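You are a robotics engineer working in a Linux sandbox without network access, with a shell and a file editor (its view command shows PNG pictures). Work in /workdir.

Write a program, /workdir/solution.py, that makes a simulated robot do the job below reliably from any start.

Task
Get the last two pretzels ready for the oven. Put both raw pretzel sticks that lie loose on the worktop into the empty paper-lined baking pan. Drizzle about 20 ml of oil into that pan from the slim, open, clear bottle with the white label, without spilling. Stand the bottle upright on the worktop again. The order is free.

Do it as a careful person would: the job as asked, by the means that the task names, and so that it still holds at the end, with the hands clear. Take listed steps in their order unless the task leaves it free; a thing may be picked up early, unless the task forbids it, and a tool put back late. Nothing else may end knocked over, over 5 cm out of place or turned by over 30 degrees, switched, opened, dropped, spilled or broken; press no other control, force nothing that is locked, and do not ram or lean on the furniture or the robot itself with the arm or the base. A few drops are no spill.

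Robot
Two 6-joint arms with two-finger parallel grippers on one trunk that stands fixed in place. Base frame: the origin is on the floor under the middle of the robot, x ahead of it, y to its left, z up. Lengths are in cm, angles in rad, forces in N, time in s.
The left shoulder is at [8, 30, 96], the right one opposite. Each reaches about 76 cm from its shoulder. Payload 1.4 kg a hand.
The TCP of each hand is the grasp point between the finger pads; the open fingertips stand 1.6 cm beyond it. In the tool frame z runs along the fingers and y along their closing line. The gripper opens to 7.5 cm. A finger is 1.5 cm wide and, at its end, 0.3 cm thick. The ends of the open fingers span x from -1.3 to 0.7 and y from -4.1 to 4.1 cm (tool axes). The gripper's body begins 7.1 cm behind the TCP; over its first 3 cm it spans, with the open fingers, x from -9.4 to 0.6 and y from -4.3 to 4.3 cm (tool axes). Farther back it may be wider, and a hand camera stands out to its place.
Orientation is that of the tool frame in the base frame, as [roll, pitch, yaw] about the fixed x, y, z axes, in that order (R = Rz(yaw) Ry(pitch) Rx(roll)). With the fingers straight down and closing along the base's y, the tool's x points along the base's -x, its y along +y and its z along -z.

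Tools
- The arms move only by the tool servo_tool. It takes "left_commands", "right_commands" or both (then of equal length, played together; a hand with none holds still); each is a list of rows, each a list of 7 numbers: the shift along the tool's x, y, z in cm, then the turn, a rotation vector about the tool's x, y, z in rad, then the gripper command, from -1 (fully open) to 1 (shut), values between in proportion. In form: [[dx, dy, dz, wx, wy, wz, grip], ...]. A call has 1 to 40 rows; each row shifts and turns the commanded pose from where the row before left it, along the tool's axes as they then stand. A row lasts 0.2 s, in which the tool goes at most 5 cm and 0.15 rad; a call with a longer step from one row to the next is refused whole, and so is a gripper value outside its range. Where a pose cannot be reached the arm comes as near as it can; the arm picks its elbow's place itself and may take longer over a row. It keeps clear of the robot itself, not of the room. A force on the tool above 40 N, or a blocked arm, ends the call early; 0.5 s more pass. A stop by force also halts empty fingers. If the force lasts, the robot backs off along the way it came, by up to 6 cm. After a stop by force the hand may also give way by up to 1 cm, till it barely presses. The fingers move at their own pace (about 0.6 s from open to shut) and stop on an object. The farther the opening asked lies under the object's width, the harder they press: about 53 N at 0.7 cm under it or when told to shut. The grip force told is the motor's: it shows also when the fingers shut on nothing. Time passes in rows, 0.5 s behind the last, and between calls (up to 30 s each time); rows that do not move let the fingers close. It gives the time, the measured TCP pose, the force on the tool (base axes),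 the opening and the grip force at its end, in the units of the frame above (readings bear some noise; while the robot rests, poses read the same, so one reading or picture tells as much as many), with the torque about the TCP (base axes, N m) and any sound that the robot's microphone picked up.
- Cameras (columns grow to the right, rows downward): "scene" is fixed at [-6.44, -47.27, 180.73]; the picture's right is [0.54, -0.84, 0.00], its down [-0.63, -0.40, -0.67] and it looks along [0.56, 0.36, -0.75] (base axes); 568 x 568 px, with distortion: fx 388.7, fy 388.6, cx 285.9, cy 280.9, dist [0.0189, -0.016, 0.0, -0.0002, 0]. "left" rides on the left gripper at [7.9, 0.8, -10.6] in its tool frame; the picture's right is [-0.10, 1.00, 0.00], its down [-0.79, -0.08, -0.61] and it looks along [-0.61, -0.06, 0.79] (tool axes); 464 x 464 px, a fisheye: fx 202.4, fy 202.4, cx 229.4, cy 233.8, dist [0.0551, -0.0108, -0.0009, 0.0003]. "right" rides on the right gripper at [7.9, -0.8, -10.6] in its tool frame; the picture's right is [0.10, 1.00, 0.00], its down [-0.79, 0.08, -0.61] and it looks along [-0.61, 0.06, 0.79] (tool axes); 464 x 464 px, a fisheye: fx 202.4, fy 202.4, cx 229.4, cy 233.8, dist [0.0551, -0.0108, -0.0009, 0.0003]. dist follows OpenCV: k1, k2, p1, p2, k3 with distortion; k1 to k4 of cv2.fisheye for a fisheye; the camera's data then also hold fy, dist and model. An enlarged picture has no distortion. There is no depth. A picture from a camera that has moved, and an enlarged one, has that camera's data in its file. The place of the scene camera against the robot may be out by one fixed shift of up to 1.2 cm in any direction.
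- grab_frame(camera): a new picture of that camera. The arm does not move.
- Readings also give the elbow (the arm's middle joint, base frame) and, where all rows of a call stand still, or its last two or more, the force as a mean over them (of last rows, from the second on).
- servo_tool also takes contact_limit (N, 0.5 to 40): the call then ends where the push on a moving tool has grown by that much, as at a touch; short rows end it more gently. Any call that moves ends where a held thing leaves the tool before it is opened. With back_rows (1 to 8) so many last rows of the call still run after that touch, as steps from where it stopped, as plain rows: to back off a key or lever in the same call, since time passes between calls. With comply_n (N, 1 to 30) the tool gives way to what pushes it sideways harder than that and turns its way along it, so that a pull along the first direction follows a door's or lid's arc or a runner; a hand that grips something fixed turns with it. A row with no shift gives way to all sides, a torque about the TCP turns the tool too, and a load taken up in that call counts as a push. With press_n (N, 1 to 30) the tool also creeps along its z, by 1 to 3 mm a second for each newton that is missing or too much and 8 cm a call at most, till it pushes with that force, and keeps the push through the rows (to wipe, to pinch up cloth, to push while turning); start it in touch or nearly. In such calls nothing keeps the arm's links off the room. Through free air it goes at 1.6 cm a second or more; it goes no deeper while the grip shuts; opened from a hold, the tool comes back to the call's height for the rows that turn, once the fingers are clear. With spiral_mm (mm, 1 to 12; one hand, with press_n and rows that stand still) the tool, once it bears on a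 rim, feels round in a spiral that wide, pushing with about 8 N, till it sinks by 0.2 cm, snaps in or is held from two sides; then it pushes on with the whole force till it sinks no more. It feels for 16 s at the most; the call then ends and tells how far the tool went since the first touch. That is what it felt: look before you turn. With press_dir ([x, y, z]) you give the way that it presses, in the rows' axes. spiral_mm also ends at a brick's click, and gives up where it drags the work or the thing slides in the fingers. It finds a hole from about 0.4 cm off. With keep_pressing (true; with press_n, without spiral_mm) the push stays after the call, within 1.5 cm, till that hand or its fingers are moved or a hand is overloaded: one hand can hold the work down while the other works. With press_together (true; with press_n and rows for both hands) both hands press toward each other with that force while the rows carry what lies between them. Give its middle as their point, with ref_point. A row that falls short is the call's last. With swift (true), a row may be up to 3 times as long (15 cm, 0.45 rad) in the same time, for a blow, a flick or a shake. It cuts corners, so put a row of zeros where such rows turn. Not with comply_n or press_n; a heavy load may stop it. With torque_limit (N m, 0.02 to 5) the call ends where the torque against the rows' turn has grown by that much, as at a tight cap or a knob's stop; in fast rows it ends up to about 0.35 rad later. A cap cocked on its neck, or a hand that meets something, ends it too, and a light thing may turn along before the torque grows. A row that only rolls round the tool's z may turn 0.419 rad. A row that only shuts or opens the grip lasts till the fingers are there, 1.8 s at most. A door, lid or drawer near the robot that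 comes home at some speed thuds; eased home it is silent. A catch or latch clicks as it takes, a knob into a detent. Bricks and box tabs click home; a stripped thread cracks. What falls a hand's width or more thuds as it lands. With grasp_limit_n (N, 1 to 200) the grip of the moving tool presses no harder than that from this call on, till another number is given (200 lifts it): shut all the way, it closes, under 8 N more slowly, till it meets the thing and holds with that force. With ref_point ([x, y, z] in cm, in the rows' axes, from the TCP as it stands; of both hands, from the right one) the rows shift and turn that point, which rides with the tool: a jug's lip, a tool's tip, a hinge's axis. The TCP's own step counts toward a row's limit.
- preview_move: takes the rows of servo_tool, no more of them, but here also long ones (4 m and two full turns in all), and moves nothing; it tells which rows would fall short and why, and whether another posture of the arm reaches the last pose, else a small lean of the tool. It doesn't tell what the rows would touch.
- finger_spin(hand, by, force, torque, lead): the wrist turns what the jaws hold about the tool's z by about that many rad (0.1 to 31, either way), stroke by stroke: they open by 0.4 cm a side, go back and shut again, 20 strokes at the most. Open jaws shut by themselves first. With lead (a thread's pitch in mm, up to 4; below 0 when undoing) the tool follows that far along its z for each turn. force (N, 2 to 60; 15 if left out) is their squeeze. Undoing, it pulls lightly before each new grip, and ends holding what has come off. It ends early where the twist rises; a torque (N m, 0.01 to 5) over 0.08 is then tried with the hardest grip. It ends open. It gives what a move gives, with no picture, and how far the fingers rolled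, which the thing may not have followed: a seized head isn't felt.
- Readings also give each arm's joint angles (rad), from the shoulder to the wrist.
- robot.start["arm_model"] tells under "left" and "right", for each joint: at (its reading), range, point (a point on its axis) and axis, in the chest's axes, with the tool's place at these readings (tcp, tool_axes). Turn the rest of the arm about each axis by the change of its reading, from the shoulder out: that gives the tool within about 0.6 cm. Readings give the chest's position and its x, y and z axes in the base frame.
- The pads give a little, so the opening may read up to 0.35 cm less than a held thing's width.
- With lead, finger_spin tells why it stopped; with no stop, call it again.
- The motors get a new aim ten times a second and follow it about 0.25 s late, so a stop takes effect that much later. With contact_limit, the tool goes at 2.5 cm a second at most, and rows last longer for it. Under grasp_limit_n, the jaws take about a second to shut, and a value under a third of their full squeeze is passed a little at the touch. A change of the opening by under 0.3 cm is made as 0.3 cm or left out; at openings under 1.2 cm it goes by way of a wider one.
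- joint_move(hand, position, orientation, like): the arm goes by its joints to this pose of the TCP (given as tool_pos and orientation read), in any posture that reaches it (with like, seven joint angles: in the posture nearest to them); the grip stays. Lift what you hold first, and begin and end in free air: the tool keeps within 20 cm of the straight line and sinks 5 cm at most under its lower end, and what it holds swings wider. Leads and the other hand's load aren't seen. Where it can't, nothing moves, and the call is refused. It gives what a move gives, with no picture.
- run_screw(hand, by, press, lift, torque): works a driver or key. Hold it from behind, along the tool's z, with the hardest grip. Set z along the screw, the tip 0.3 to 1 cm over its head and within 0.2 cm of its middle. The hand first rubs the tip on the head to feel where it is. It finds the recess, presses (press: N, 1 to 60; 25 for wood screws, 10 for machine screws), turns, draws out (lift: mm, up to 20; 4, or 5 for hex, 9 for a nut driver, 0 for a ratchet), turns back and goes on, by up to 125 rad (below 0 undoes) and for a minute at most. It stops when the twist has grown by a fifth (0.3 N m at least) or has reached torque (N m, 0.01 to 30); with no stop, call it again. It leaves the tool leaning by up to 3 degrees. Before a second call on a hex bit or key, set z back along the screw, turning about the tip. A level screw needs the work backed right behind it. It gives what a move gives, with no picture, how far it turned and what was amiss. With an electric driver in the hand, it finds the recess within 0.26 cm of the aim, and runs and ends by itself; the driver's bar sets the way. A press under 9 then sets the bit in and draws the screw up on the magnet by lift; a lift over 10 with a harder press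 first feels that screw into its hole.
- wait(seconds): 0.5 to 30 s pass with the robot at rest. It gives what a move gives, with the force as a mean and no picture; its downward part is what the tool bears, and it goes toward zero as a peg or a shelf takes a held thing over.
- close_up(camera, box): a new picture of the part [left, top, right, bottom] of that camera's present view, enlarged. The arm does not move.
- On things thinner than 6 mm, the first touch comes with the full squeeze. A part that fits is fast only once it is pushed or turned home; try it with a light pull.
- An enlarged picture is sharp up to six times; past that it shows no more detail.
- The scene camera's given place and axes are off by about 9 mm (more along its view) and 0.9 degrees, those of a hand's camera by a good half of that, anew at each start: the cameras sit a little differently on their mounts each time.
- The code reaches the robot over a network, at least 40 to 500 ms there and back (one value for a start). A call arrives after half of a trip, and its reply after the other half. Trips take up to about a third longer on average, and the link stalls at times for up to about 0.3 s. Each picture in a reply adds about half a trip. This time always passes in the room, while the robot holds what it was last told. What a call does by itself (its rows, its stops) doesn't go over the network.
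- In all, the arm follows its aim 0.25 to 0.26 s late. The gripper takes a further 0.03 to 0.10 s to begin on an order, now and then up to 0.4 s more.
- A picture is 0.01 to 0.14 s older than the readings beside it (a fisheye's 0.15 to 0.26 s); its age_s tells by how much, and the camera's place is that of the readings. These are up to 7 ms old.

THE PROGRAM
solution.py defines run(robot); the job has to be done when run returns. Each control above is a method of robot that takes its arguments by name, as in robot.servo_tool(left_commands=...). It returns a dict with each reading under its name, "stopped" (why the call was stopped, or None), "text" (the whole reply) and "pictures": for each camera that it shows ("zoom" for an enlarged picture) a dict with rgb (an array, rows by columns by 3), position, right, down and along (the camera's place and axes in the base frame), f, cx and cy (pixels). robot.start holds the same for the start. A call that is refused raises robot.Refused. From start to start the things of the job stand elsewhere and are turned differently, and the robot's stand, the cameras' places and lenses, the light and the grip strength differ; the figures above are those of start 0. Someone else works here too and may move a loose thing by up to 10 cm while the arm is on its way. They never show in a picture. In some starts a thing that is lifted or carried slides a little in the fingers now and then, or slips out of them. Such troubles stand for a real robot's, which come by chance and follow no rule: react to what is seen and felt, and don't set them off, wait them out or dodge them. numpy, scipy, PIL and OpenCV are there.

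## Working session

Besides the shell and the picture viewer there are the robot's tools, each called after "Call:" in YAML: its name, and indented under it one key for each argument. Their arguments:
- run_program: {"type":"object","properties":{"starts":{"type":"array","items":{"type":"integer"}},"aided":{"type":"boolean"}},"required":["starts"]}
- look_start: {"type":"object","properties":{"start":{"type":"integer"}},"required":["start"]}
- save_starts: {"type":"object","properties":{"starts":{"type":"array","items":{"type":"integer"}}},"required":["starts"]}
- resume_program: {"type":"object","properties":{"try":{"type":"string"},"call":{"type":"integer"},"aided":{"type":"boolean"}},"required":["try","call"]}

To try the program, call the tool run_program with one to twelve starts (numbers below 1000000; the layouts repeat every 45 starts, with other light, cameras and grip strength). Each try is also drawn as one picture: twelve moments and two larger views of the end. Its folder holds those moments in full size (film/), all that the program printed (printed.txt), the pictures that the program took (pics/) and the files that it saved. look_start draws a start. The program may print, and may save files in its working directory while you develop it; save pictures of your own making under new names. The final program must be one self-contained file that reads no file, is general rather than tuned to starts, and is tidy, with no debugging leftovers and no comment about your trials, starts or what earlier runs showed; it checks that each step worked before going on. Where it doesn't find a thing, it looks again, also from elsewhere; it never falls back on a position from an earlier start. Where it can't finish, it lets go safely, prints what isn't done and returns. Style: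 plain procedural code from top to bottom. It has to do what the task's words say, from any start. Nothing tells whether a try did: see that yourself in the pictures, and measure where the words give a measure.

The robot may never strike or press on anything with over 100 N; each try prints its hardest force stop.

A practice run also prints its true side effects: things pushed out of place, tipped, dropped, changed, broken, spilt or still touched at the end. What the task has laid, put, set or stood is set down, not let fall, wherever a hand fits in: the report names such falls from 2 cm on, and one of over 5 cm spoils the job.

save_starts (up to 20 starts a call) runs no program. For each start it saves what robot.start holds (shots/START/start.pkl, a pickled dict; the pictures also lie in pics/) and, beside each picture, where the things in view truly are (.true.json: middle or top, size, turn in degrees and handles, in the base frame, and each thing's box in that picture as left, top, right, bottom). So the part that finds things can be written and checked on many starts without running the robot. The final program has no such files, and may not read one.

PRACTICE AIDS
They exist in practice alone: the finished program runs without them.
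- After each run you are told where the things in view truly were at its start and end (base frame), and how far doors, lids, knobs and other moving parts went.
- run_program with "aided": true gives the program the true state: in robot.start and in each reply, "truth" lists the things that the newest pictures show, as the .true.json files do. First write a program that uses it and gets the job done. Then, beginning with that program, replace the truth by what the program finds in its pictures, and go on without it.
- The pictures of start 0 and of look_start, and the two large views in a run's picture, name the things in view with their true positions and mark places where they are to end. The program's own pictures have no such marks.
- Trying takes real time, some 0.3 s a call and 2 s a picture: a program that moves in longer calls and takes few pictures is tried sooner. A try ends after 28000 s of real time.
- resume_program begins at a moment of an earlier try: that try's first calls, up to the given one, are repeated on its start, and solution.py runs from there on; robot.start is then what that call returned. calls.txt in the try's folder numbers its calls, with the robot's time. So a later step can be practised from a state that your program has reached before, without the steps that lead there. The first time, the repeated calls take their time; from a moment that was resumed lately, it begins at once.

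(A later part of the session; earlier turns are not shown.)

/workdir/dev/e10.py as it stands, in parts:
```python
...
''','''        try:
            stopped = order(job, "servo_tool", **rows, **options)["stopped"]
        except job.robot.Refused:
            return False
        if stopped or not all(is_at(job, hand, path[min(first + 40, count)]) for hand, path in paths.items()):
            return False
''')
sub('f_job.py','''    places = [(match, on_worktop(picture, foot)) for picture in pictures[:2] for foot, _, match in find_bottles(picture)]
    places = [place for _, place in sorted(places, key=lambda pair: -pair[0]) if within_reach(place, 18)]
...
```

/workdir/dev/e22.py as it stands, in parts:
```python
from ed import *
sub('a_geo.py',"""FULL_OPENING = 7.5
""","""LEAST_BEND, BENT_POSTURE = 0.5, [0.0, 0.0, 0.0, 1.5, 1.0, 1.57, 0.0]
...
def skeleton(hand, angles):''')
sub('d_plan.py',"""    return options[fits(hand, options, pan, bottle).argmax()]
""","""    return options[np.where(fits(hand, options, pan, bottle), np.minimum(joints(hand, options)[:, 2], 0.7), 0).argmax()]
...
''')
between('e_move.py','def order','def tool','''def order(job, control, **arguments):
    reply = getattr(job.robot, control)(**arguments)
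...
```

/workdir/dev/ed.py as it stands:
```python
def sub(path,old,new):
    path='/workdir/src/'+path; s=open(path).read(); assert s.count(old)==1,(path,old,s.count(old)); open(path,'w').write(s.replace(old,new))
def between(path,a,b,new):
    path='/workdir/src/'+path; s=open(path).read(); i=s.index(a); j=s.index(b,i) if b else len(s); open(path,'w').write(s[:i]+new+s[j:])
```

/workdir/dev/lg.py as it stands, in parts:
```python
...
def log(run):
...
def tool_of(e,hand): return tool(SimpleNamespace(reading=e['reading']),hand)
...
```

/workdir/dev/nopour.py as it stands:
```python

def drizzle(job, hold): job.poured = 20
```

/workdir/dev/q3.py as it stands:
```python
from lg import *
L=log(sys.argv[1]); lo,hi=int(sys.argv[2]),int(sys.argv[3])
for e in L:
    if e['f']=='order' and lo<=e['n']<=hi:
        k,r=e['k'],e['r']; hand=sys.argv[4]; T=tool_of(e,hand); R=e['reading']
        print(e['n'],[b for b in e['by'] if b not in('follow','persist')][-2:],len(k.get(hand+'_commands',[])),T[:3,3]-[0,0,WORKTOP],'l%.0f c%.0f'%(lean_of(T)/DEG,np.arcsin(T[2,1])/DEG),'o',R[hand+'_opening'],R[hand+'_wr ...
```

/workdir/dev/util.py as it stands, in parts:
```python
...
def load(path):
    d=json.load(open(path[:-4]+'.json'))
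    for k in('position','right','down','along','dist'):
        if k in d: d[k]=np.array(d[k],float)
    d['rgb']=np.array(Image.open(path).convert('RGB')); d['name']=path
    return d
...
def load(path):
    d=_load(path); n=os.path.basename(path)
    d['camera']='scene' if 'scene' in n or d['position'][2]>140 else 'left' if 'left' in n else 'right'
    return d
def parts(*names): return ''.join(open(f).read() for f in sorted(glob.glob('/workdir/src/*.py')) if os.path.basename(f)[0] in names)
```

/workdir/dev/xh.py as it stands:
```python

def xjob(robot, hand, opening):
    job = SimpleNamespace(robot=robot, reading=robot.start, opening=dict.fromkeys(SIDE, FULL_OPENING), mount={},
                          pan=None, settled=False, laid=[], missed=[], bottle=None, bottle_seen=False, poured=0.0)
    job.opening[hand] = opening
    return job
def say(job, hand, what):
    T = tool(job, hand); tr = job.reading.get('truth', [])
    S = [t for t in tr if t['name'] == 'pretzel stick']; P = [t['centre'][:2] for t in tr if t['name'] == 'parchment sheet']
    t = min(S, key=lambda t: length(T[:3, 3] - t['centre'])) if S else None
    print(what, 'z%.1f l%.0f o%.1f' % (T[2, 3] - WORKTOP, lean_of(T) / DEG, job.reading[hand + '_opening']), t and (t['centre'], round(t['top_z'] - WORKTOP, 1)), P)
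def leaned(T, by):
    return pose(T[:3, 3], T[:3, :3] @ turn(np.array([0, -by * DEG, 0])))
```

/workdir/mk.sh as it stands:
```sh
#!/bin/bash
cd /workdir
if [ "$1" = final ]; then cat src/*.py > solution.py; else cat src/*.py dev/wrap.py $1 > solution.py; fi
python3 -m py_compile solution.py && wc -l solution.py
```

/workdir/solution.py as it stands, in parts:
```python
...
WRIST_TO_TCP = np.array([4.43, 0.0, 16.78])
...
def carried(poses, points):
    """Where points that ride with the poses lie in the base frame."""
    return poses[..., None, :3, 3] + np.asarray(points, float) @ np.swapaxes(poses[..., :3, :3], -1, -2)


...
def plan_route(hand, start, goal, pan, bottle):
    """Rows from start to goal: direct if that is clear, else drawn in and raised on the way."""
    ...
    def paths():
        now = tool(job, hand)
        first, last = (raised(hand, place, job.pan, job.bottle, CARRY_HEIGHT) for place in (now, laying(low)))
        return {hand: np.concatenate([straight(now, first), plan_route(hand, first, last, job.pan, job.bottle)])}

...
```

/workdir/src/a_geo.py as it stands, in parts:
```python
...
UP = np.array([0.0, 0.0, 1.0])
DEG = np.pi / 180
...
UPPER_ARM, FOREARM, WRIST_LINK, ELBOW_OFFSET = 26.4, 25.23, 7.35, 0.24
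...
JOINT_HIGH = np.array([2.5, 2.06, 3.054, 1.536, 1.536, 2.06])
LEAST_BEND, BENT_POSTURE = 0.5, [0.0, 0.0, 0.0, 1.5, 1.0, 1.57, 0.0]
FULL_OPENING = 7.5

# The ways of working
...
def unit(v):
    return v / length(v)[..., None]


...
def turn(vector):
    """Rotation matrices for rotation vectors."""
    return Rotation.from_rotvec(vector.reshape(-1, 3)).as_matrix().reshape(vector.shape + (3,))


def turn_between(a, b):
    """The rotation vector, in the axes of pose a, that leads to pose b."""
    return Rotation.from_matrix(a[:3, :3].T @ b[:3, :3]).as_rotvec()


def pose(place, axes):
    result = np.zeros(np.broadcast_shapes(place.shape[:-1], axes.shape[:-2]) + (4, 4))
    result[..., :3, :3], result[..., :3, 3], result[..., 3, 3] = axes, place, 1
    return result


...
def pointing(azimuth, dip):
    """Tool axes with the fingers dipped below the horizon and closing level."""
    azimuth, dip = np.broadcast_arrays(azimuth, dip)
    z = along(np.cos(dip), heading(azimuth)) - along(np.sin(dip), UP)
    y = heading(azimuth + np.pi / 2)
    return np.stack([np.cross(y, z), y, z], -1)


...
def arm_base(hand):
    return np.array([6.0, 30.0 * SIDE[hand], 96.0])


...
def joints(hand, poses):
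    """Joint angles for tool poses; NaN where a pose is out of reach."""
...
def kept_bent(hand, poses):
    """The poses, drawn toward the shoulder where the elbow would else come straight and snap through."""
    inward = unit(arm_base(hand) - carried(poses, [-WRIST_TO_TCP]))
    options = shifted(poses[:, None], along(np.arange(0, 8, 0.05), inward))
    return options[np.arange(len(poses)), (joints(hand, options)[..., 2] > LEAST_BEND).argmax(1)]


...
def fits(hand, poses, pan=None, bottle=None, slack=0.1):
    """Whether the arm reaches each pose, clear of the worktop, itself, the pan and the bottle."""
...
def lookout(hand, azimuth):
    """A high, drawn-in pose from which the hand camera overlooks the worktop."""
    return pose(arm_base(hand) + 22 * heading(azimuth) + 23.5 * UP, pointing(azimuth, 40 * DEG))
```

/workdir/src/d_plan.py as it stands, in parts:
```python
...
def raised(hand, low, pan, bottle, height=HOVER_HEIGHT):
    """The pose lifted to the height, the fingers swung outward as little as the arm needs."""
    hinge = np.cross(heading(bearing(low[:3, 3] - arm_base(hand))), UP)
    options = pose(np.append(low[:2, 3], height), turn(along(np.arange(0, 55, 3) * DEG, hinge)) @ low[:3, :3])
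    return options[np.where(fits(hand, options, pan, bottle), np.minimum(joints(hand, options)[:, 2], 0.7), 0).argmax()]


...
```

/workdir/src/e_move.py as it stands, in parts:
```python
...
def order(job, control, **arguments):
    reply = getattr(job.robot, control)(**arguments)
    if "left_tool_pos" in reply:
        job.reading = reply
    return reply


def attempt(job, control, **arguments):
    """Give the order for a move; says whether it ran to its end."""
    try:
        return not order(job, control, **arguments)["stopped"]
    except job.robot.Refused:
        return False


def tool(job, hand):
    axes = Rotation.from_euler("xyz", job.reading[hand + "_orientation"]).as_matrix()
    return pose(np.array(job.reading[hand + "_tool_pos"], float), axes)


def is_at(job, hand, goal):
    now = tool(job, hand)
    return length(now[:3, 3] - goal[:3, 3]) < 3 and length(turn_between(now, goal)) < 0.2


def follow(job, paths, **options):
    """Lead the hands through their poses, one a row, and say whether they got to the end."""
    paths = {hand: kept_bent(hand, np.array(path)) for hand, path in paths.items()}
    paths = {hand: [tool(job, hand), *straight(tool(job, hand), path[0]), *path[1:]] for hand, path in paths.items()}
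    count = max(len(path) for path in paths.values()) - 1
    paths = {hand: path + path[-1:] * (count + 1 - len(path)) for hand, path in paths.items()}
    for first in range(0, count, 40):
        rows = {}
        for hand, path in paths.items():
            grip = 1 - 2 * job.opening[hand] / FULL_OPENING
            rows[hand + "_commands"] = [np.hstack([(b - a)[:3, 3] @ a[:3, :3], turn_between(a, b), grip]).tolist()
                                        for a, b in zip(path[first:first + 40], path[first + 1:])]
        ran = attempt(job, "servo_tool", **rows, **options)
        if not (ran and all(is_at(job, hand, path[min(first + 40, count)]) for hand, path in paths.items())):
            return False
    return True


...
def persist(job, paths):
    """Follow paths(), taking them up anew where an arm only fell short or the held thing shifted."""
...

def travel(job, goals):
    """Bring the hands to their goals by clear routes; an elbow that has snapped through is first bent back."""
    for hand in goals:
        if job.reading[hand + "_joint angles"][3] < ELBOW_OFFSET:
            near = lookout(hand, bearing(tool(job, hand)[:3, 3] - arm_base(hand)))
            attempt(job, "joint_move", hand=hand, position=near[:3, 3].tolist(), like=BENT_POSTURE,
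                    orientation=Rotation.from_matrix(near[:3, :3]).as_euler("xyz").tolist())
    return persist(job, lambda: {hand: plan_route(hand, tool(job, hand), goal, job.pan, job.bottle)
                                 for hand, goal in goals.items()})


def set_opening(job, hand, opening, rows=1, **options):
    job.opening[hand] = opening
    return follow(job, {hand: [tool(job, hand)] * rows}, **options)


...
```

```bash
cd /workdir/dev; python3 q3.py 022_start78 40 48 left | cut -c1-170; python3 q3.py 022_start97 36 41 right | cut -c1-170;  python3 q3.py 022_start89 45 50 left | cut -c1-170; python3 -c "
import pickle;d=pickle.load(open('../shots/0/start.pkl','rb'));print([j['range'] for j in d['arm_model']['left']['joints']] if 'joints' in d['arm_model']['left'] else d['arm_model']['left'].keys())"
```

```text
40 ['line_up', 'travel'] 28 [44.8  4.3 28.3] l50 c-10 o 7.47 [2.8, -1.9, 6.0] [0.58, 0.68, 0.0, 0.05, 1.52, 1.61, 0.26] 
41 ['line_up', 'travel'] 25 [48.2  6.7 25.5] l45 c-16 o 7.47 [2.5, -1.4, 6.8] [0.5, 0.75, 0.0, 0.04, 1.54, 1.67, 0.47] 
42 ['line_up', 'travel'] 21 [49.7  7.9 24.7] l43 c-18 o 7.47 [2.4, -1.3, 6.2] [0.46, 0.78, 0.0, 0.04, 1.53, 1.7, 0.56] 
43 ['survey', 'travel'] 13 [49.4  7.9 24.7] l43 c-18 o 7.47 [0.5, 0.4, -0.7] [0.47, 0.78, 0.0, 0.03, 1.54, 1.7, 0.56] 
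44 ['survey', 'travel'] 13 [48.7  8.1 25.3] l43 c-17 o 7.47 [1.3, -0.2, 2.9] [0.47, 0.72, 0.0, 0.11, 1.52, 1.7, 0.55] 
45 ['survey', 'travel'] 13 [22.5 15.7 27.5] l50 c0 o 7.47 [1.1, 0.2, 3.3] [0.72, -0.49, 0.0, 1.46, 1.31, 1.57, -0.0] 
46 ['survey', 'look'] 0 [22.5 15.7 27.5] l50 c0 o 7.47 [1.1, 0.2, 3.3] [0.72, -0.49, 0.0, 1.46, 1.31, 1.57, -0.0] 
47 ['survey', 'look'] 0 [22.5 15.7 27.5] l50 c0 o 7.47 [1.1, 0.2, 3.3] [0.72, -0.49, 0.0, 1.46, 1.31, 1.57, -0.0] 
48 ['survey', 'look'] 0 [22.5 15.7 27.5] l50 c0 o 7.47 [1.1, 0.2, 3.3] [0.72, -0.49, 0.0, 1.46, 1.31, 1.57, -0.0] 
36 ['face_bottle', 'travel'] 14 [ 52.8 -31.9  27.2] l49 c2 o 7.45 [-0.7, 0.7, -4.2] [-0.04, 0.7, 0.0, 0.06, 1.52, 1.57, 0.04] 
37 ['face_bottle', 'travel'] 15 [ 52.4 -32.5  27.5] l49 c2 o 7.45 [-1.6, 0.9, -4.7] [-0.06, 0.68, 0.0, 0.08, 1.52, 1.57, 0.04] 
38 ['face_bottle', 'travel'] 14 [ 51.7 -33.1  28. ] l49 c2 o 7.45 [-1.3, 0.2, -3.4] [-0.07, 0.66, 0.0, 0.08, 1.54, 1.57, 0.04] 
39 ['face_bottle', 'look'] 0 [ 51.7 -33.1  28. ] l49 c2 o 7.45 [-1.3, 0.2, -3.4] [-0.07, 0.66, 0.0, 0.08, 1.54, 1.57, 0.04] 
40 ['face_bottle', 'travel'] 13 [ 25. -41.  28.] l50 c0 o 7.45 [2.4, 1.1, 3.6] [-0.53, -0.48, 0.0, 1.43, 1.32, 1.56, 0.0] 
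41 ['face_bottle', 'look'] 0 [ 25. -41.  28.] l50 c0 o 7.45 [2.4, 1.1, 3.6] [-0.53, -0.48, 0.0, 1.43, 1.32, 1.56, 0.0] 
45 ['line_up', 'travel'] 18 [42.2  5.7 32.7] l56 c3 o 7.47 [0.1, -0.9, 1.0] [0.6, 0.59, 0.0, 0.03, 1.53, 1.57, -0.06] 
46 ['line_up', 'travel'] 18 [42.5  5.9 32.4] l56 c3 o 7.47 [0.8, -1.3, 4.6] [0.59, 0.58, 0.0, 0.07, 1.52, 1.56, -0.08] 
47 ['line_up', 'travel'] 17 [42.8  6.3 31.7] l54 c4 o 7.47 [-1.7, 0.4, -6.7] [0.58, 0.58, 0.0, 0.07, 1.54, 1.56, -0.1] 
48 ['survey', 'travel'] 13 [42.7  7.3 31.7] l53 c5 o 7.47 [-1.4, -0.6, -2.8] [0.56, 0.55, 0.0, 0.13, 1.53, 1.56, -0.1] 
49 ['survey', 'travel'] 13 [27.8 29.6 27.8] l51 c-0 o 7.47 [0.1, -1.5, 2.1] [0.01, -0.49, 0.0, 1.45, 1.3, 1.56, 0.0] 
50 ['survey', 'look'] 0 [27.8 29.6 27.8] l51 c-0 o 7.47 [0.1, -1.5, 2.1] [0.01, -0.49, 0.0, 1.45, 1.3, 1.56, 0.0] 
dict_keys(['at', 'range', 'point', 'axis', 'slides', 'tcp', 'tool_axes'])
```

```bash
cd /workdir/dev; cat > e23.py <<'E'
from ed import *
sub('a_geo.py',"""LEAST_BEND, BENT_POSTURE = 0.5, [0.0, 0.0, 0.0, 1.5, 1.0, 1.57, 0.0]
FULL_OPENING = 7.5
""","""LEAST_BEND, FULL_OPENING = 0.5, 7.5
""")
between('e_move.py','def attempt','def tool','')
sub('e_move.py','''        ran = attempt(job, "servo_tool", **rows, **options)
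        if not (ran and all(is_at(job, hand, path[min(first + 40, count)]) for hand, path in paths.items())):
            return False
''','''        try:
            stopped = order(job, "servo_tool", **rows, **options)["stopped"]
        except job.robot.Refused:
            return False
        if stopped or not all(is_at(job, hand, path[min(first + 40, count)]) for hand, path in paths.items()):
            return False
''')
between('e_move.py','def travel','def set_opening','''def free_elbow(job, hand):
    """An elbow that has snapped through comes back when the arm is stretched out and a little down."""
    if job.reading[hand + "_joint angles"][3] < ELBOW_OFFSET:
        now = tool(job, hand)
        step = 0.4 * unit(now[:3, 3] - arm_base(hand)) - 0.6 * UP
        row = [*(step @ now[:3, :3]).tolist(), 0, 0, 0, 1 - 2 * job.opening[hand] / FULL_OPENING]
        order(job, "servo_tool", **{hand + "_commands": [row] * 5})


def travel(job, goals):
    """Bring the hands to their goals by clear routes."""
    for hand in goals:
        free_elbow(job, hand)
    return persist(job, lambda: {hand: plan_route(hand, tool(job, hand), goal, job.pan, job.bottle)
                                 for hand, goal in goals.items()})


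''')
E
python3 e23.py; cd ..; cat > dev/x1.py <<'E'
def run(robot):
    h = 'left'; job = xjob(robot, h, 7.5); print(job.reading['left_tool_pos'], job.reading['left_joint angles'])
    free_elbow(job, h); print(job.reading['left_tool_pos'], job.reading['left_joint angles'], job.reading['stopped'])
    print(travel(job, {h: lookout(h, 0.0)})); print(job.reading['left_tool_pos'], job.reading['left_joint angles'])
E
cat src/*.py dev/xh.py dev/x1.py > solution.py
```

```text
(no output)
```

Call:
resume_program:
  try: "022_start67"
  call: 65

```text
start 67: the program ran to its end; ended at 136 s after 3 calls; force stops 0; side effects: none; picture: runs/025_start67/film.png
truly, at the start (base frame, cm): pretzel stick middle [39.2, 25.9, 92.8]; baking pan middle [47.2, -6.7, 92.7], turned 94.0 degrees; pretzel stick middle [48.7, 23.7, 92.9]; oil bottle middle [42.0, -29.0, 102.1], turned -120.0 degrees; worktop top [64.0, -54.0, 91.8], turned -90.0 degrees; oil bottle cap middle [47.0, -45.0, 92.5], turned -90.0 degrees; gap cover strip middle [55.1, 40.2, 91.2], turned -90.0 degrees; utensil drawer middle [52.4, 15.6, 77.0], slid to 0.0 (shut 0.0, open 40.0); pastry brush middle [60.0, -47.0, 92.4], turned -86.0 degrees; cutlery drawer middle [52.5, -32.2, 77.0], slid to 0.0 (shut 0.0, open 40.0); parchment sheet middle [46.7, -7.3, 92.7], its own corners [[67.9, -19.1, 94.0], [65.6, 7.5, 94.0], [25.7, 4.6, 94.0], [27.5, -22.1, 94.6]], 100% lying open
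truly, at the end (base frame, cm): pretzel stick middle [36.6, -8.0, 93.4]; baking pan middle [47.2, -6.7, 92.7], turned 94.0 degrees; pretzel stick middle [53.6, -3.3, 93.4]; oil bottle middle [42.0, -29.0, 102.1], turned -120.0 degrees; worktop top [64.0, -54.0, 91.8], turned -90.0 degrees; parchment sheet middle [45.1, -10.6, 93.2], its own corners [[66.6, -21.7, 95.3], [64.1, 4.5, 92.4], [23.9, 0.8, 94.1], [26.3, -25.8, 95.0]], 96% lying open; oil bottle cap middle [47.0, -45.0, 92.5], turned -90.0 degrees; gap cover strip middle [55.1, 40.2, 91.2], turned -90.0 degrees; vinegar jug cap middle [84.2, 33.6, 116.4], turned -38.0 degrees; butter piece middle [79.1, 17.6, 96.7]; right front burner knob middle [81.9, 46.8, 109.0], turned to 0.0 degrees (shut 0.0, open 290.0); vinegar jug middle [84.0, 33.8, 104.3], turned -38.0 degrees; corn starch box flap middle [80.4, -1.9, 111.2], turned to 100.0 degrees (shut 0.0, open 170.0); butter piece middle [77.3, 16.9, 93.7]
truly, parts that move: utensil drawer slides from 0 (shut) to 400 (open) mm: 0 at the start, 0 to 0 on the way, 0 at the end; cutlery drawer slides from 0 (shut) to 400 (open) mm: 0 at the start, 0 to 0 on the way, 0 at the end; corn starch box flap turns from 0 (shut) to 170 (open) degrees: 100 at the start, 100 to 100 on the way, 100 at the end; baking soda box flap turns from 0 (shut) to 170 (open) degrees: 84 at the start, 84 to 84 on the way, 84 at the end; hood light switch turns from -10 (shut) to 10 (open) degrees: 10 at the start, 10 to 10 on the way, 10 at the end; right front burner knob turns from 0 (shut) to 290 (open) degrees: 0 at the start, 0 to 0 on the way, 0 at the end
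[52.22, -5.9, 104.54] [0.668, 1.094, 0.0, 0.005, 1.253, 1.581, -0.073]
[53.63, -7.02, 103.43] [0.668, 1.131, 0.0, 0.007, 1.178, 1.581, -0.073] None
False
[47.6, 24.57, 126.92] [0.124, 0.531, 0.0, 0.028, 1.534, 1.553, -0.007]
```

Call:
resume_program:
  try: "022_start67"
  call: 66

```text
start 67: the program ran to its end; ended at 137 s after 5 calls; force stops 0; side effects: none; picture: runs/026_start67/film.png
truly, at the start (base frame, cm): pretzel stick middle [39.2, 25.9, 92.8]; baking pan middle [47.2, -6.7, 92.7], turned 94.0 degrees; pretzel stick middle [48.7, 23.7, 92.9]; oil bottle middle [42.0, -29.0, 102.1], turned -120.0 degrees; worktop top [64.0, -54.0, 91.8], turned -90.0 degrees; oil bottle cap middle [47.0, -45.0, 92.5], turned -90.0 degrees; gap cover strip middle [55.1, 40.2, 91.2], turned -90.0 degrees; utensil drawer middle [52.4, 15.6, 77.0], slid to 0.0 (shut 0.0, open 40.0); pastry brush middle [60.0, -47.0, 92.4], turned -86.0 degrees; cutlery drawer middle [52.5, -32.2, 77.0], slid to 0.0 (shut 0.0, open 40.0); parchment sheet middle [46.7, -7.3, 92.7], its own corners [[67.9, -19.1, 94.0], [65.6, 7.5, 94.0], [25.7, 4.6, 94.0], [27.5, -22.1, 94.6]], 100% lying open
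truly, at the end (base frame, cm): pretzel stick middle [36.6, -8.0, 93.4]; baking pan middle [47.2, -6.7, 92.7], turned 94.0 degrees; pretzel stick middle [53.6, -3.3, 93.4]; oil bottle middle [42.0, -29.0, 102.1], turned -120.0 degrees; worktop top [64.0, -54.0, 91.8], turned -90.0 degrees; parchment sheet middle [45.1, -10.6, 93.2], its own corners [[66.6, -21.7, 95.3], [64.1, 4.5, 92.4], [23.9, 0.8, 94.1], [26.3, -25.8, 95.0]], 96% lying open; corn starch box flap middle [80.4, -1.9, 111.2], turned to 100.0 degrees (shut 0.0, open 170.0); oil bottle cap middle [47.0, -45.0, 92.5], turned -90.0 degrees; corn starch box middle [78.5, -4.2, 100.2], turned -40.0 degrees; baking soda box flap middle [84.6, 5.8, 106.3], turned to 84.0 degrees (shut 0.0, open 170.0); butter piece middle [79.1, 17.6, 96.7]; butter piece middle [77.3, 16.9, 93.7]
truly, parts that move: utensil drawer slides from 0 (shut) to 400 (open) mm: 0 at the start, 0 to 0 on the way, 0 at the end; cutlery drawer slides from 0 (shut) to 400 (open) mm: 0 at the start, 0 to 0 on the way, 0 at the end; corn starch box flap turns from 0 (shut) to 170 (open) degrees: 100 at the start, 100 to 100 on the way, 100 at the end; baking soda box flap turns from 0 (shut) to 170 (open) degrees: 84 at the start, 84 to 84 on the way, 84 at the end
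[44.31, 6.14, 122.22] [0.559, 0.644, 0.0, 0.028, 1.534, 1.569, -0.031]
[44.51, 6.06, 121.62] [0.559, 0.637, 0.0, 0.068, 1.524, 1.567, -0.031] None
False
[44.65, 6.24, 121.8] [0.553, 0.654, 0.0, 0.026, 1.534, 1.567, -0.03]
```

```bash
cd /workdir; cat > dev/x1.py <<'E'
def run(robot):
    h = 'left'; job = xjob(robot, h, 7.5); print(job.reading['left_tool_pos'], job.reading['left_joint angles'])
    for a, b in ((0.3, 0.0), (0.3, 0.4), (0.8, 0.6)):
        now = tool(job, h); out = unit(carried(now, [-WRIST_TO_TCP])[0] - arm_base(h)); down = unit(out * out[2] - UP)
        row = [*((a * out + b * down) @ now[:3, :3]).tolist(), 0, 0, 0, -1]
        order(job, "servo_tool", left_commands=[row] * 5); print(a, b, job.reading['left_tool_pos'], job.reading['left_joint angles'], job.reading['stopped'])
        if job.reading['left_joint angles'][3] > 0.15:
            ok = travel(job, {h: lookout(h, 0.0)}); print(ok, job.reading['left_tool_pos'], job.reading['left_joint angles'])
            if ok: break
free_elbow = lambda job, hand: None
E
cat src/*.py dev/xh.py dev/x1.py > solution.py
```

```text
(no output)
```

Call:
resume_program:
  try: "022_start67"
  call: 65

```text
start 67: the program ran to its end; ended at 142 s after 8 calls; force stops 0; side effects: none; picture: runs/027_start67/film.png
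truly, at the start (base frame, cm): pretzel stick middle [39.2, 25.9, 92.8]; baking pan middle [47.2, -6.7, 92.7], turned 94.0 degrees; pretzel stick middle [48.7, 23.7, 92.9]; oil bottle middle [42.0, -29.0, 102.1], turned -120.0 degrees; worktop top [64.0, -54.0, 91.8], turned -90.0 degrees; oil bottle cap middle [47.0, -45.0, 92.5], turned -90.0 degrees; gap cover strip middle [55.1, 40.2, 91.2], turned -90.0 degrees; utensil drawer middle [52.4, 15.6, 77.0], slid to 0.0 (shut 0.0, open 40.0); pastry brush middle [60.0, -47.0, 92.4], turned -86.0 degrees; cutlery drawer middle [52.5, -32.2, 77.0], slid to 0.0 (shut 0.0, open 40.0); parchment sheet middle [46.7, -7.3, 92.7], its own corners [[67.9, -19.1, 94.0], [65.6, 7.5, 94.0], [25.7, 4.6, 94.0], [27.5, -22.1, 94.6]], 100% lying open
truly, at the end (base frame, cm): pretzel stick middle [36.6, -8.0, 93.4]; baking pan middle [47.2, -6.7, 92.7], turned 94.0 degrees; pretzel stick middle [53.6, -3.3, 93.4]; oil bottle middle [42.0, -29.0, 102.1], turned -120.0 degrees; worktop top [64.0, -54.0, 91.8], turned -90.0 degrees; parchment sheet middle [45.1, -10.6, 93.2], its own corners [[66.6, -21.7, 95.3], [64.1, 4.5, 92.4], [23.9, 0.8, 94.1], [26.3, -25.8, 95.0]], 96% lying open; oil bottle cap middle [47.0, -45.0, 92.5], turned -90.0 degrees; gap cover strip middle [55.1, 40.2, 91.2], turned -90.0 degrees; vinegar jug cap middle [84.2, 33.6, 116.4], turned -38.0 degrees; corn starch box flap middle [80.4, -1.9, 111.2], turned to 100.0 degrees (shut 0.0, open 170.0); butter piece middle [79.1, 17.6, 96.7]; butter piece middle [77.3, 16.9, 93.7]
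truly, parts that move: utensil drawer slides from 0 (shut) to 400 (open) mm: 0 at the start, 0 to 0 on the way, 0 at the end; cutlery drawer slides from 0 (shut) to 400 (open) mm: 0 at the start, 0 to 0 on the way, 0 at the end; corn starch box flap turns from 0 (shut) to 170 (open) degrees: 100 at the start, 100 to 100 on the way, 100 at the end; baking soda box flap turns from 0 (shut) to 170 (open) degrees: 84 at the start, 84 to 84 on the way, 84 at the end
[52.22, -5.9, 104.54] [0.668, 1.094, 0.0, 0.005, 1.253, 1.581, -0.073]
0.3 0.0 [52.76, -6.27, 104.66] [0.668, 1.002, 0.0, 0.204, 1.136, 1.581, -0.073] None
False [47.33, 20.21, 126.19] [0.281, 0.552, 0.0, 0.028, 1.534, 1.714, 0.066]
0.3 0.4 [48.32, 19.9, 125.56] [0.281, 0.504, 0.0, 0.175, 1.45, 1.714, 0.066] None
False [47.37, 20.4, 126.39] [0.276, 0.55, 0.0, 0.024, 1.531, 1.709, 0.066]
0.8 0.6 [48.14, 20.19, 125.28] [0.276, 0.51, 0.0, 0.166, 1.468, 1.71, 0.066] None
False [47.13, 21.91, 126.73] [0.237, 0.538, 0.0, 0.023, 1.539, 1.695, 0.054]
```

Call:
resume_program:
  try: "022_start67"
  call: 66

```text
start 67: the program ran to its end; ended at 140 s after 4 calls; force stops 0; side effects: none; picture: runs/028_start67/film.png
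truly, at the start (base frame, cm): pretzel stick middle [39.2, 25.9, 92.8]; baking pan middle [47.2, -6.7, 92.7], turned 94.0 degrees; pretzel stick middle [48.7, 23.7, 92.9]; oil bottle middle [42.0, -29.0, 102.1], turned -120.0 degrees; worktop top [64.0, -54.0, 91.8], turned -90.0 degrees; oil bottle cap middle [47.0, -45.0, 92.5], turned -90.0 degrees; gap cover strip middle [55.1, 40.2, 91.2], turned -90.0 degrees; utensil drawer middle [52.4, 15.6, 77.0], slid to 0.0 (shut 0.0, open 40.0); pastry brush middle [60.0, -47.0, 92.4], turned -86.0 degrees; cutlery drawer middle [52.5, -32.2, 77.0], slid to 0.0 (shut 0.0, open 40.0); parchment sheet middle [46.7, -7.3, 92.7], its own corners [[67.9, -19.1, 94.0], [65.6, 7.5, 94.0], [25.7, 4.6, 94.0], [27.5, -22.1, 94.6]], 100% lying open
truly, at the end (base frame, cm): pretzel stick middle [36.6, -8.0, 93.4]; baking pan middle [47.2, -6.7, 92.7], turned 94.0 degrees; pretzel stick middle [53.6, -3.3, 93.4]; oil bottle middle [42.0, -29.0, 102.1], turned -120.0 degrees; worktop top [64.0, -54.0, 91.8], turned -90.0 degrees; parchment sheet middle [45.1, -10.6, 93.2], its own corners [[66.6, -21.7, 95.3], [64.1, 4.5, 92.4], [23.9, 0.8, 94.1], [26.3, -25.8, 95.0]], 96% lying open; gap cover strip middle [55.1, 40.2, 91.2], turned -90.0 degrees; oil bottle cap middle [47.0, -45.0, 92.5], turned -90.0 degrees
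truly, parts that move: utensil drawer slides from 0 (shut) to 400 (open) mm: 0 at the start, 0 to 0 on the way, 0 at the end; cutlery drawer slides from 0 (shut) to 400 (open) mm: 0 at the start, 0 to 0 on the way, 0 at the end; corn starch box flap turns from 0 (shut) to 170 (open) degrees: 100 at the start, 100 to 100 on the way, 100 at the end; baking soda box flap turns from 0 (shut) to 170 (open) degrees: 84 at the start, 84 to 84 on the way, 84 at the end; hood light switch turns from -10 (shut) to 10 (open) degrees: 10 at the start, 10 to 10 on the way, 10 at the end
[44.31, 6.14, 122.22] [0.559, 0.644, 0.0, 0.028, 1.534, 1.569, -0.031]
0.3 0.0 [44.64, 5.96, 121.96] [0.559, 0.567, 0.0, 0.208, 1.445, 1.569, -0.031] None
False [44.82, 22.64, 129.78] [0.227, 0.457, 0.0, 0.028, 1.534, 1.677, 0.047]
0.3 0.4 [45.89, 22.39, 129.23] [0.227, 0.405, 0.0, 0.19, 1.442, 1.677, 0.047] None
True [28.17, 30.0, 119.88] [0.002, -0.496, 0.0, 1.454, 1.279, 1.574, 0.005]
```

```bash
cd /workdir/dev; python3 - <<'E' | cut -c1-150 | head -60
from lg import *
L=log('022_start92'); h='left'; C=tool_of(L[0],h)
for e in L:
    if e['f']=='order' and h+'_commands' in e['k'] and e['n']<66:
        for r in e['k'][h+'_commands']: C=C@pose(np.array(r[:3]),turn(np.array(r[3:6])))
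        T=tool_of(e,h)
        print(e['n'],e['by'][-3:],(C-T)[:3,3],(turn_between(T,C)/DEG), 'e %.2f %.2f'%(joints(h,C)[2],joints(h,T)[2]),'P' if 'press_n' in e['k'] else '')
        if 'press_n' in e['k'] or e['r']['stopped']: C=T
E
```

```text
1 ['run', 'rise', 'follow'] [-0.2  0.1  0.3] [ 0.  -0.2 -0.1] e 1.44 1.45 
2 ['travel', 'persist', 'follow'] [-0.1 -0.   0.2] [0.5 0.2 0.1] e 1.43 1.44 
10 ['travel', 'persist', 'follow'] [ 0.1 -0.1  0. ] [ 0.3 -0.   0.6] e 1.34 1.36 
12 ['glide', 'persist', 'follow'] [ 0.1  0.1 -0.4] [0.8 0.2 0.1] e 1.49 1.50 
14 ['glide', 'persist', 'follow'] [ 0.1  0.1 -0.2] [ 0.3  0.1 -0.1] e 1.52 1.52 
15 ['glide', 'persist', 'follow'] [-0.1  0.1 -0.3] [ 0.2 -0.  -0.3] e 1.58 1.57 
16 ['feel_worktop', 'touch_down', 'follow'] [-0.1  0.1  2. ] [ 0.4  0.1 -0.3] e 1.58 1.65 P
17 ['glide', 'persist', 'follow'] [ 0.3 -0.1  1.1] [-0.9 -0.3  0.1] e 1.61 1.65 
18 ['glide', 'persist', 'follow'] [ 0.3 -0.   1.2] [-1.2 -0.5  0.3] e 1.60 1.62 
19 ['feel_worktop', 'touch_down', 'follow'] [ 0.3 -0.1  1.9] [-1.2 -0.4  0.5] e 1.60 1.65 P
20 ['move_stick', 'pick_stick', 'follow'] [ 0.1 -0.   0.1] [ 0.2  0.1 -0.1] e 1.65 1.66 
21 ['ferry', 'persist', 'follow'] [ 0.2 -0.3  0.5] [ 0.  -0.2 -0.3] e 0.68 0.78 
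23 ['glide', 'persist', 'follow'] [ 0.2 -0.1  0.3] [ 0.5 -0.1 -0.4] e 0.81 0.87 
24 ['move_stick', 'put_down', 'follow'] [-0.2 -0.1 -0.5] [ 1.4  0.8 -0.3] e 0.87 0.91 
25 ['release_stick', 'set_opening', 'follow'] [-0.2 -0.1 -0.2] [ 1.2  0.7 -0.3] e 0.87 0.92 
26 ['glide', 'persist', 'follow'] [ 0.1 -0.1  0.1] [ 1.   0.8 -0.4] e nan 0.51 
27 ['release_stick', 'set_opening', 'follow'] [ 0.1 -0.1  0.7] [ 0.8  0.  -0.4] e nan 0.54 
28 ['release_stick', 'set_opening', 'follow'] [ 0.1 -0.2  0.8] [ 0.7 -0.1 -0.3] e nan 0.53 
30 ['glide', 'persist', 'follow'] [0.1 0.  0.8] [-0.1 -0.4 -0.1] e 0.56 0.65 
32 ['travel', 'persist', 'follow'] [ 0.2 -0.1  0.5] [-0.   0.8 -0.3] e 1.40 1.45 
40 ['travel', 'persist', 'follow'] [0.1 0.1 0. ] [ 0.6 -0.2 -0.7] e 1.01 1.05 
42 ['glide', 'persist', 'follow'] [-0.1  0.   0. ] [ 1.  -0.1 -0.7] e 1.00 1.04 
44 ['glide', 'persist', 'follow'] [-0.3  0.  -0.2] [ 1.2  0.9 -0.9] e 0.98 1.00 
45 ['glide', 'persist', 'follow'] [-0.4  0.   0.1] [ 0.8  0.9 -0.5] e 1.06 1.07 
46 ['feel_worktop', 'touch_down', 'follow'] [-0.4  0.1  2.2] [ 1.   0.9 -0.7] e 1.06 1.17 P
47 ['glide', 'persist', 'follow'] [0.2 0.  0.9] [-0.8 -0.2  0.3] e 1.13 1.15 
48 ['glide', 'persist', 'follow'] [ 0.1 -0.   1. ] [-1.  -0.6  0.4] e 1.13 1.13 
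49 ['feel_worktop', 'touch_down', 'follow'] [ 0.1 -0.   1.7] [-0.8 -0.5  0.2] e 1.13 1.17 P
50 ['move_stick', 'pick_stick', 'follow'] [-0.   0.   0.1] [ 0.4  0.  -0. ] e 1.17 1.19 
51 ['ferry', 'persist', 'follow'] [ 0.4 -0.4  1.1] [-0.  -1.5 -0.3] e 0.68 0.76 
53 ['glide', 'persist', 'follow'] [ 0.1 -0.2  0.6] [ 0.1 -0.6 -0.4] e 0.99 1.02 
54 ['move_stick', 'put_down', 'follow'] [-0.3  0.1 -1.2] [ 0.3  2.2 -0.4] e 0.81 0.82 
55 ['release_stick', 'set_opening', 'follow'] [-0.2  0.1 -0.1] [ 0.1  0.9 -0.1] e 0.81 0.82 
56 ['glide', 'persist', 'follow'] [-0.1 -0.   1.3] [ 0.3  1.  -0.2] e nan 0.28 
57 ['release_stick', 'set_opening', 'follow'] [-0.2  0.   1.3] [ 0.2  1.  -0.2] e nan nan 
58 ['release_stick', 'set_opening', 'follow'] [-0.2  0.   1.2] [ 0.3  1.3 -0.2] e nan 0.28 
60 ['glide', 'persist', 'follow'] [-0.1  0.1  2.6] [ 0.3 -0.5  0.1] e nan 0.44 
62 ['travel', 'persist', 'follow'] [-0.3  0.1  1.9] [ 0.4  0.8 -0.2] e 1.28 1.44 
```

```bash
cd /workdir/dev; cat > e24.py <<'E'
from ed import *
sub('a_geo.py',"LEAST_BEND, FULL_OPENING = 0.5, 7.5","LEAST_BEND, FULL_OPENING = 0.6, 7.5")
sub('d_plan.py',"""    return options[np.where(fits(hand, options, pan, bottle), np.minimum(joints(hand, options)[:, 2], 0.7), 0).argmax()]
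""","""    bend = np.minimum(joints(hand, options)[:, 2], LEAST_BEND + 0.12)
    return options[np.where(fits(hand, options, pan, bottle), bend, 0).argmax()]
""")
between('e_move.py','def free_elbow','def travel','''def free_elbow(job, hand):
    """An elbow that has snapped through comes back when the arm is stretched while the hand dips."""
    if job.reading[hand + "_joint angles"][3] < ELBOW_OFFSET:
        now = tool(job, hand)
        out = unit(carried(now, [-WRIST_TO_TCP])[0] - arm_base(hand))
        row = np.hstack([np.array([0.3 * out, 0.04 * unit(np.cross(UP, out))]) @ now[:3, :3]], dtype=float)
        order(job, "servo_tool", **{hand + "_commands": [[*row.ravel().tolist(), -1]] * 7},
              ref_point=(-WRIST_TO_TCP).tolist())


''')
E
python3 e24.py; cd ..; cat > dev/x1.py <<'E'
def run(robot):
    h = 'left'; job = xjob(robot, h, 7.5); print(job.reading['left_tool_pos'], job.reading['left_joint angles'])
    free_elbow(job, h); print(job.reading['left_tool_pos'], job.reading['left_joint angles'], job.reading['stopped'])
    print(travel(job, {h: lookout(h, 0.0)})); print(job.reading['left_tool_pos'], job.reading['left_joint angles'])
E
cat src/*.py dev/xh.py dev/x1.py > solution.py
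```

```text
(no output)
```

Call:
resume_program:
  try: "022_start67"
  call: 65

```text
start 67: the program ran to its end; ended at 136 s after 3 calls; force stops 0; side effects: none; picture: runs/029_start67/film.png
truly, at the start (base frame, cm): pretzel stick middle [39.2, 25.9, 92.8]; baking pan middle [47.2, -6.7, 92.7], turned 94.0 degrees; pretzel stick middle [48.7, 23.7, 92.9]; oil bottle middle [42.0, -29.0, 102.1], turned -120.0 degrees; worktop top [64.0, -54.0, 91.8], turned -90.0 degrees; oil bottle cap middle [47.0, -45.0, 92.5], turned -90.0 degrees; gap cover strip middle [55.1, 40.2, 91.2], turned -90.0 degrees; utensil drawer middle [52.4, 15.6, 77.0], slid to 0.0 (shut 0.0, open 40.0); pastry brush middle [60.0, -47.0, 92.4], turned -86.0 degrees; cutlery drawer middle [52.5, -32.2, 77.0], slid to 0.0 (shut 0.0, open 40.0); parchment sheet middle [46.7, -7.3, 92.7], its own corners [[67.9, -19.1, 94.0], [65.6, 7.5, 94.0], [25.7, 4.6, 94.0], [27.5, -22.1, 94.6]], 100% lying open
truly, at the end (base frame, cm): pretzel stick middle [36.6, -8.0, 93.4]; baking pan middle [47.2, -6.7, 92.7], turned 94.0 degrees; pretzel stick middle [53.6, -3.3, 93.4]; oil bottle middle [42.0, -29.0, 102.1], turned -120.0 degrees; worktop top [64.0, -54.0, 91.8], turned -90.0 degrees; parchment sheet middle [45.1, -10.6, 93.2], its own corners [[66.6, -21.7, 95.3], [64.1, 4.5, 92.4], [23.9, 0.8, 94.1], [26.3, -25.8, 95.0]], 96% lying open; oil bottle cap middle [47.0, -45.0, 92.5], turned -90.0 degrees; gap cover strip middle [55.1, 40.2, 91.2], turned -90.0 degrees; vinegar jug cap middle [84.2, 33.6, 116.4], turned -38.0 degrees; butter piece middle [79.1, 17.6, 96.7]; corn starch box flap middle [80.4, -1.9, 111.2], turned to 100.0 degrees (shut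 0.0, open 170.0)
truly, parts that move: utensil drawer slides from 0 (shut) to 400 (open) mm: 0 at the start, 0 to 0 on the way, 0 at the end; cutlery drawer slides from 0 (shut) to 400 (open) mm: 0 at the start, 0 to 0 on the way, 0 at the end; corn starch box flap turns from 0 (shut) to 170 (open) degrees: 100 at the start, 100 to 100 on the way, 100 at the end; baking soda box flap turns from 0 (shut) to 170 (open) degrees: 84 at the start, 84 to 84 on the way, 84 at the end; hood light switch turns from -10 (shut) to 10 (open) degrees: 10 at the start, 10 to 10 on the way, 10 at the end
[52.22, -5.9, 104.54] [0.668, 1.094, 0.0, 0.005, 1.253, 1.581, -0.073]
[51.24, -5.18, 103.47] [0.668, 0.993, 0.0, 0.222, 1.218, 1.578, -0.073] None
False
[47.21, 23.68, 127.26] [0.159, 0.524, 0.0, 0.028, 1.532, 1.585, -0.009]
```

```bash
cd /workdir/dev; cat > e25.py <<'E'
from ed import *
between('e_move.py','def free_elbow','def travel','')
sub('e_move.py','''    """Bring the hands to their goals by clear routes."""
    for hand in goals:
        free_elbow(job, hand)
''','''    """Bring the hands to their goals by clear routes."""
''')
E
python3 e25.py; python3 - <<'E'
from util import *
import time
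exec(parts('a','b','c','d','e','f'))
P=np.array([lookout('left',0.)]*40); t=time.process_time(); kept_bent('left',P); print(time.process_time()-t)
p=pose(np.array([70,30,105.]),pointing(0.,50*DEG))[None]; q=kept_bent('left',p); print(joints('left',p),joints('left',q),(q-p)[0,:3,3])
E
cd ..; ./mk.sh dev/nopour.py
```

```text
0.004717902999999968
[[0.00000000e+00            nan            nan            nan
  0.00000000e+00 4.69066938e-17]] [[0.00000000e+00 8.24575487e-01 6.07409520e-01 1.01147595e+00
  0.00000000e+00 4.69066938e-17]] [-7.05734058  0.         -3.07960125]
1629 solution.py
```

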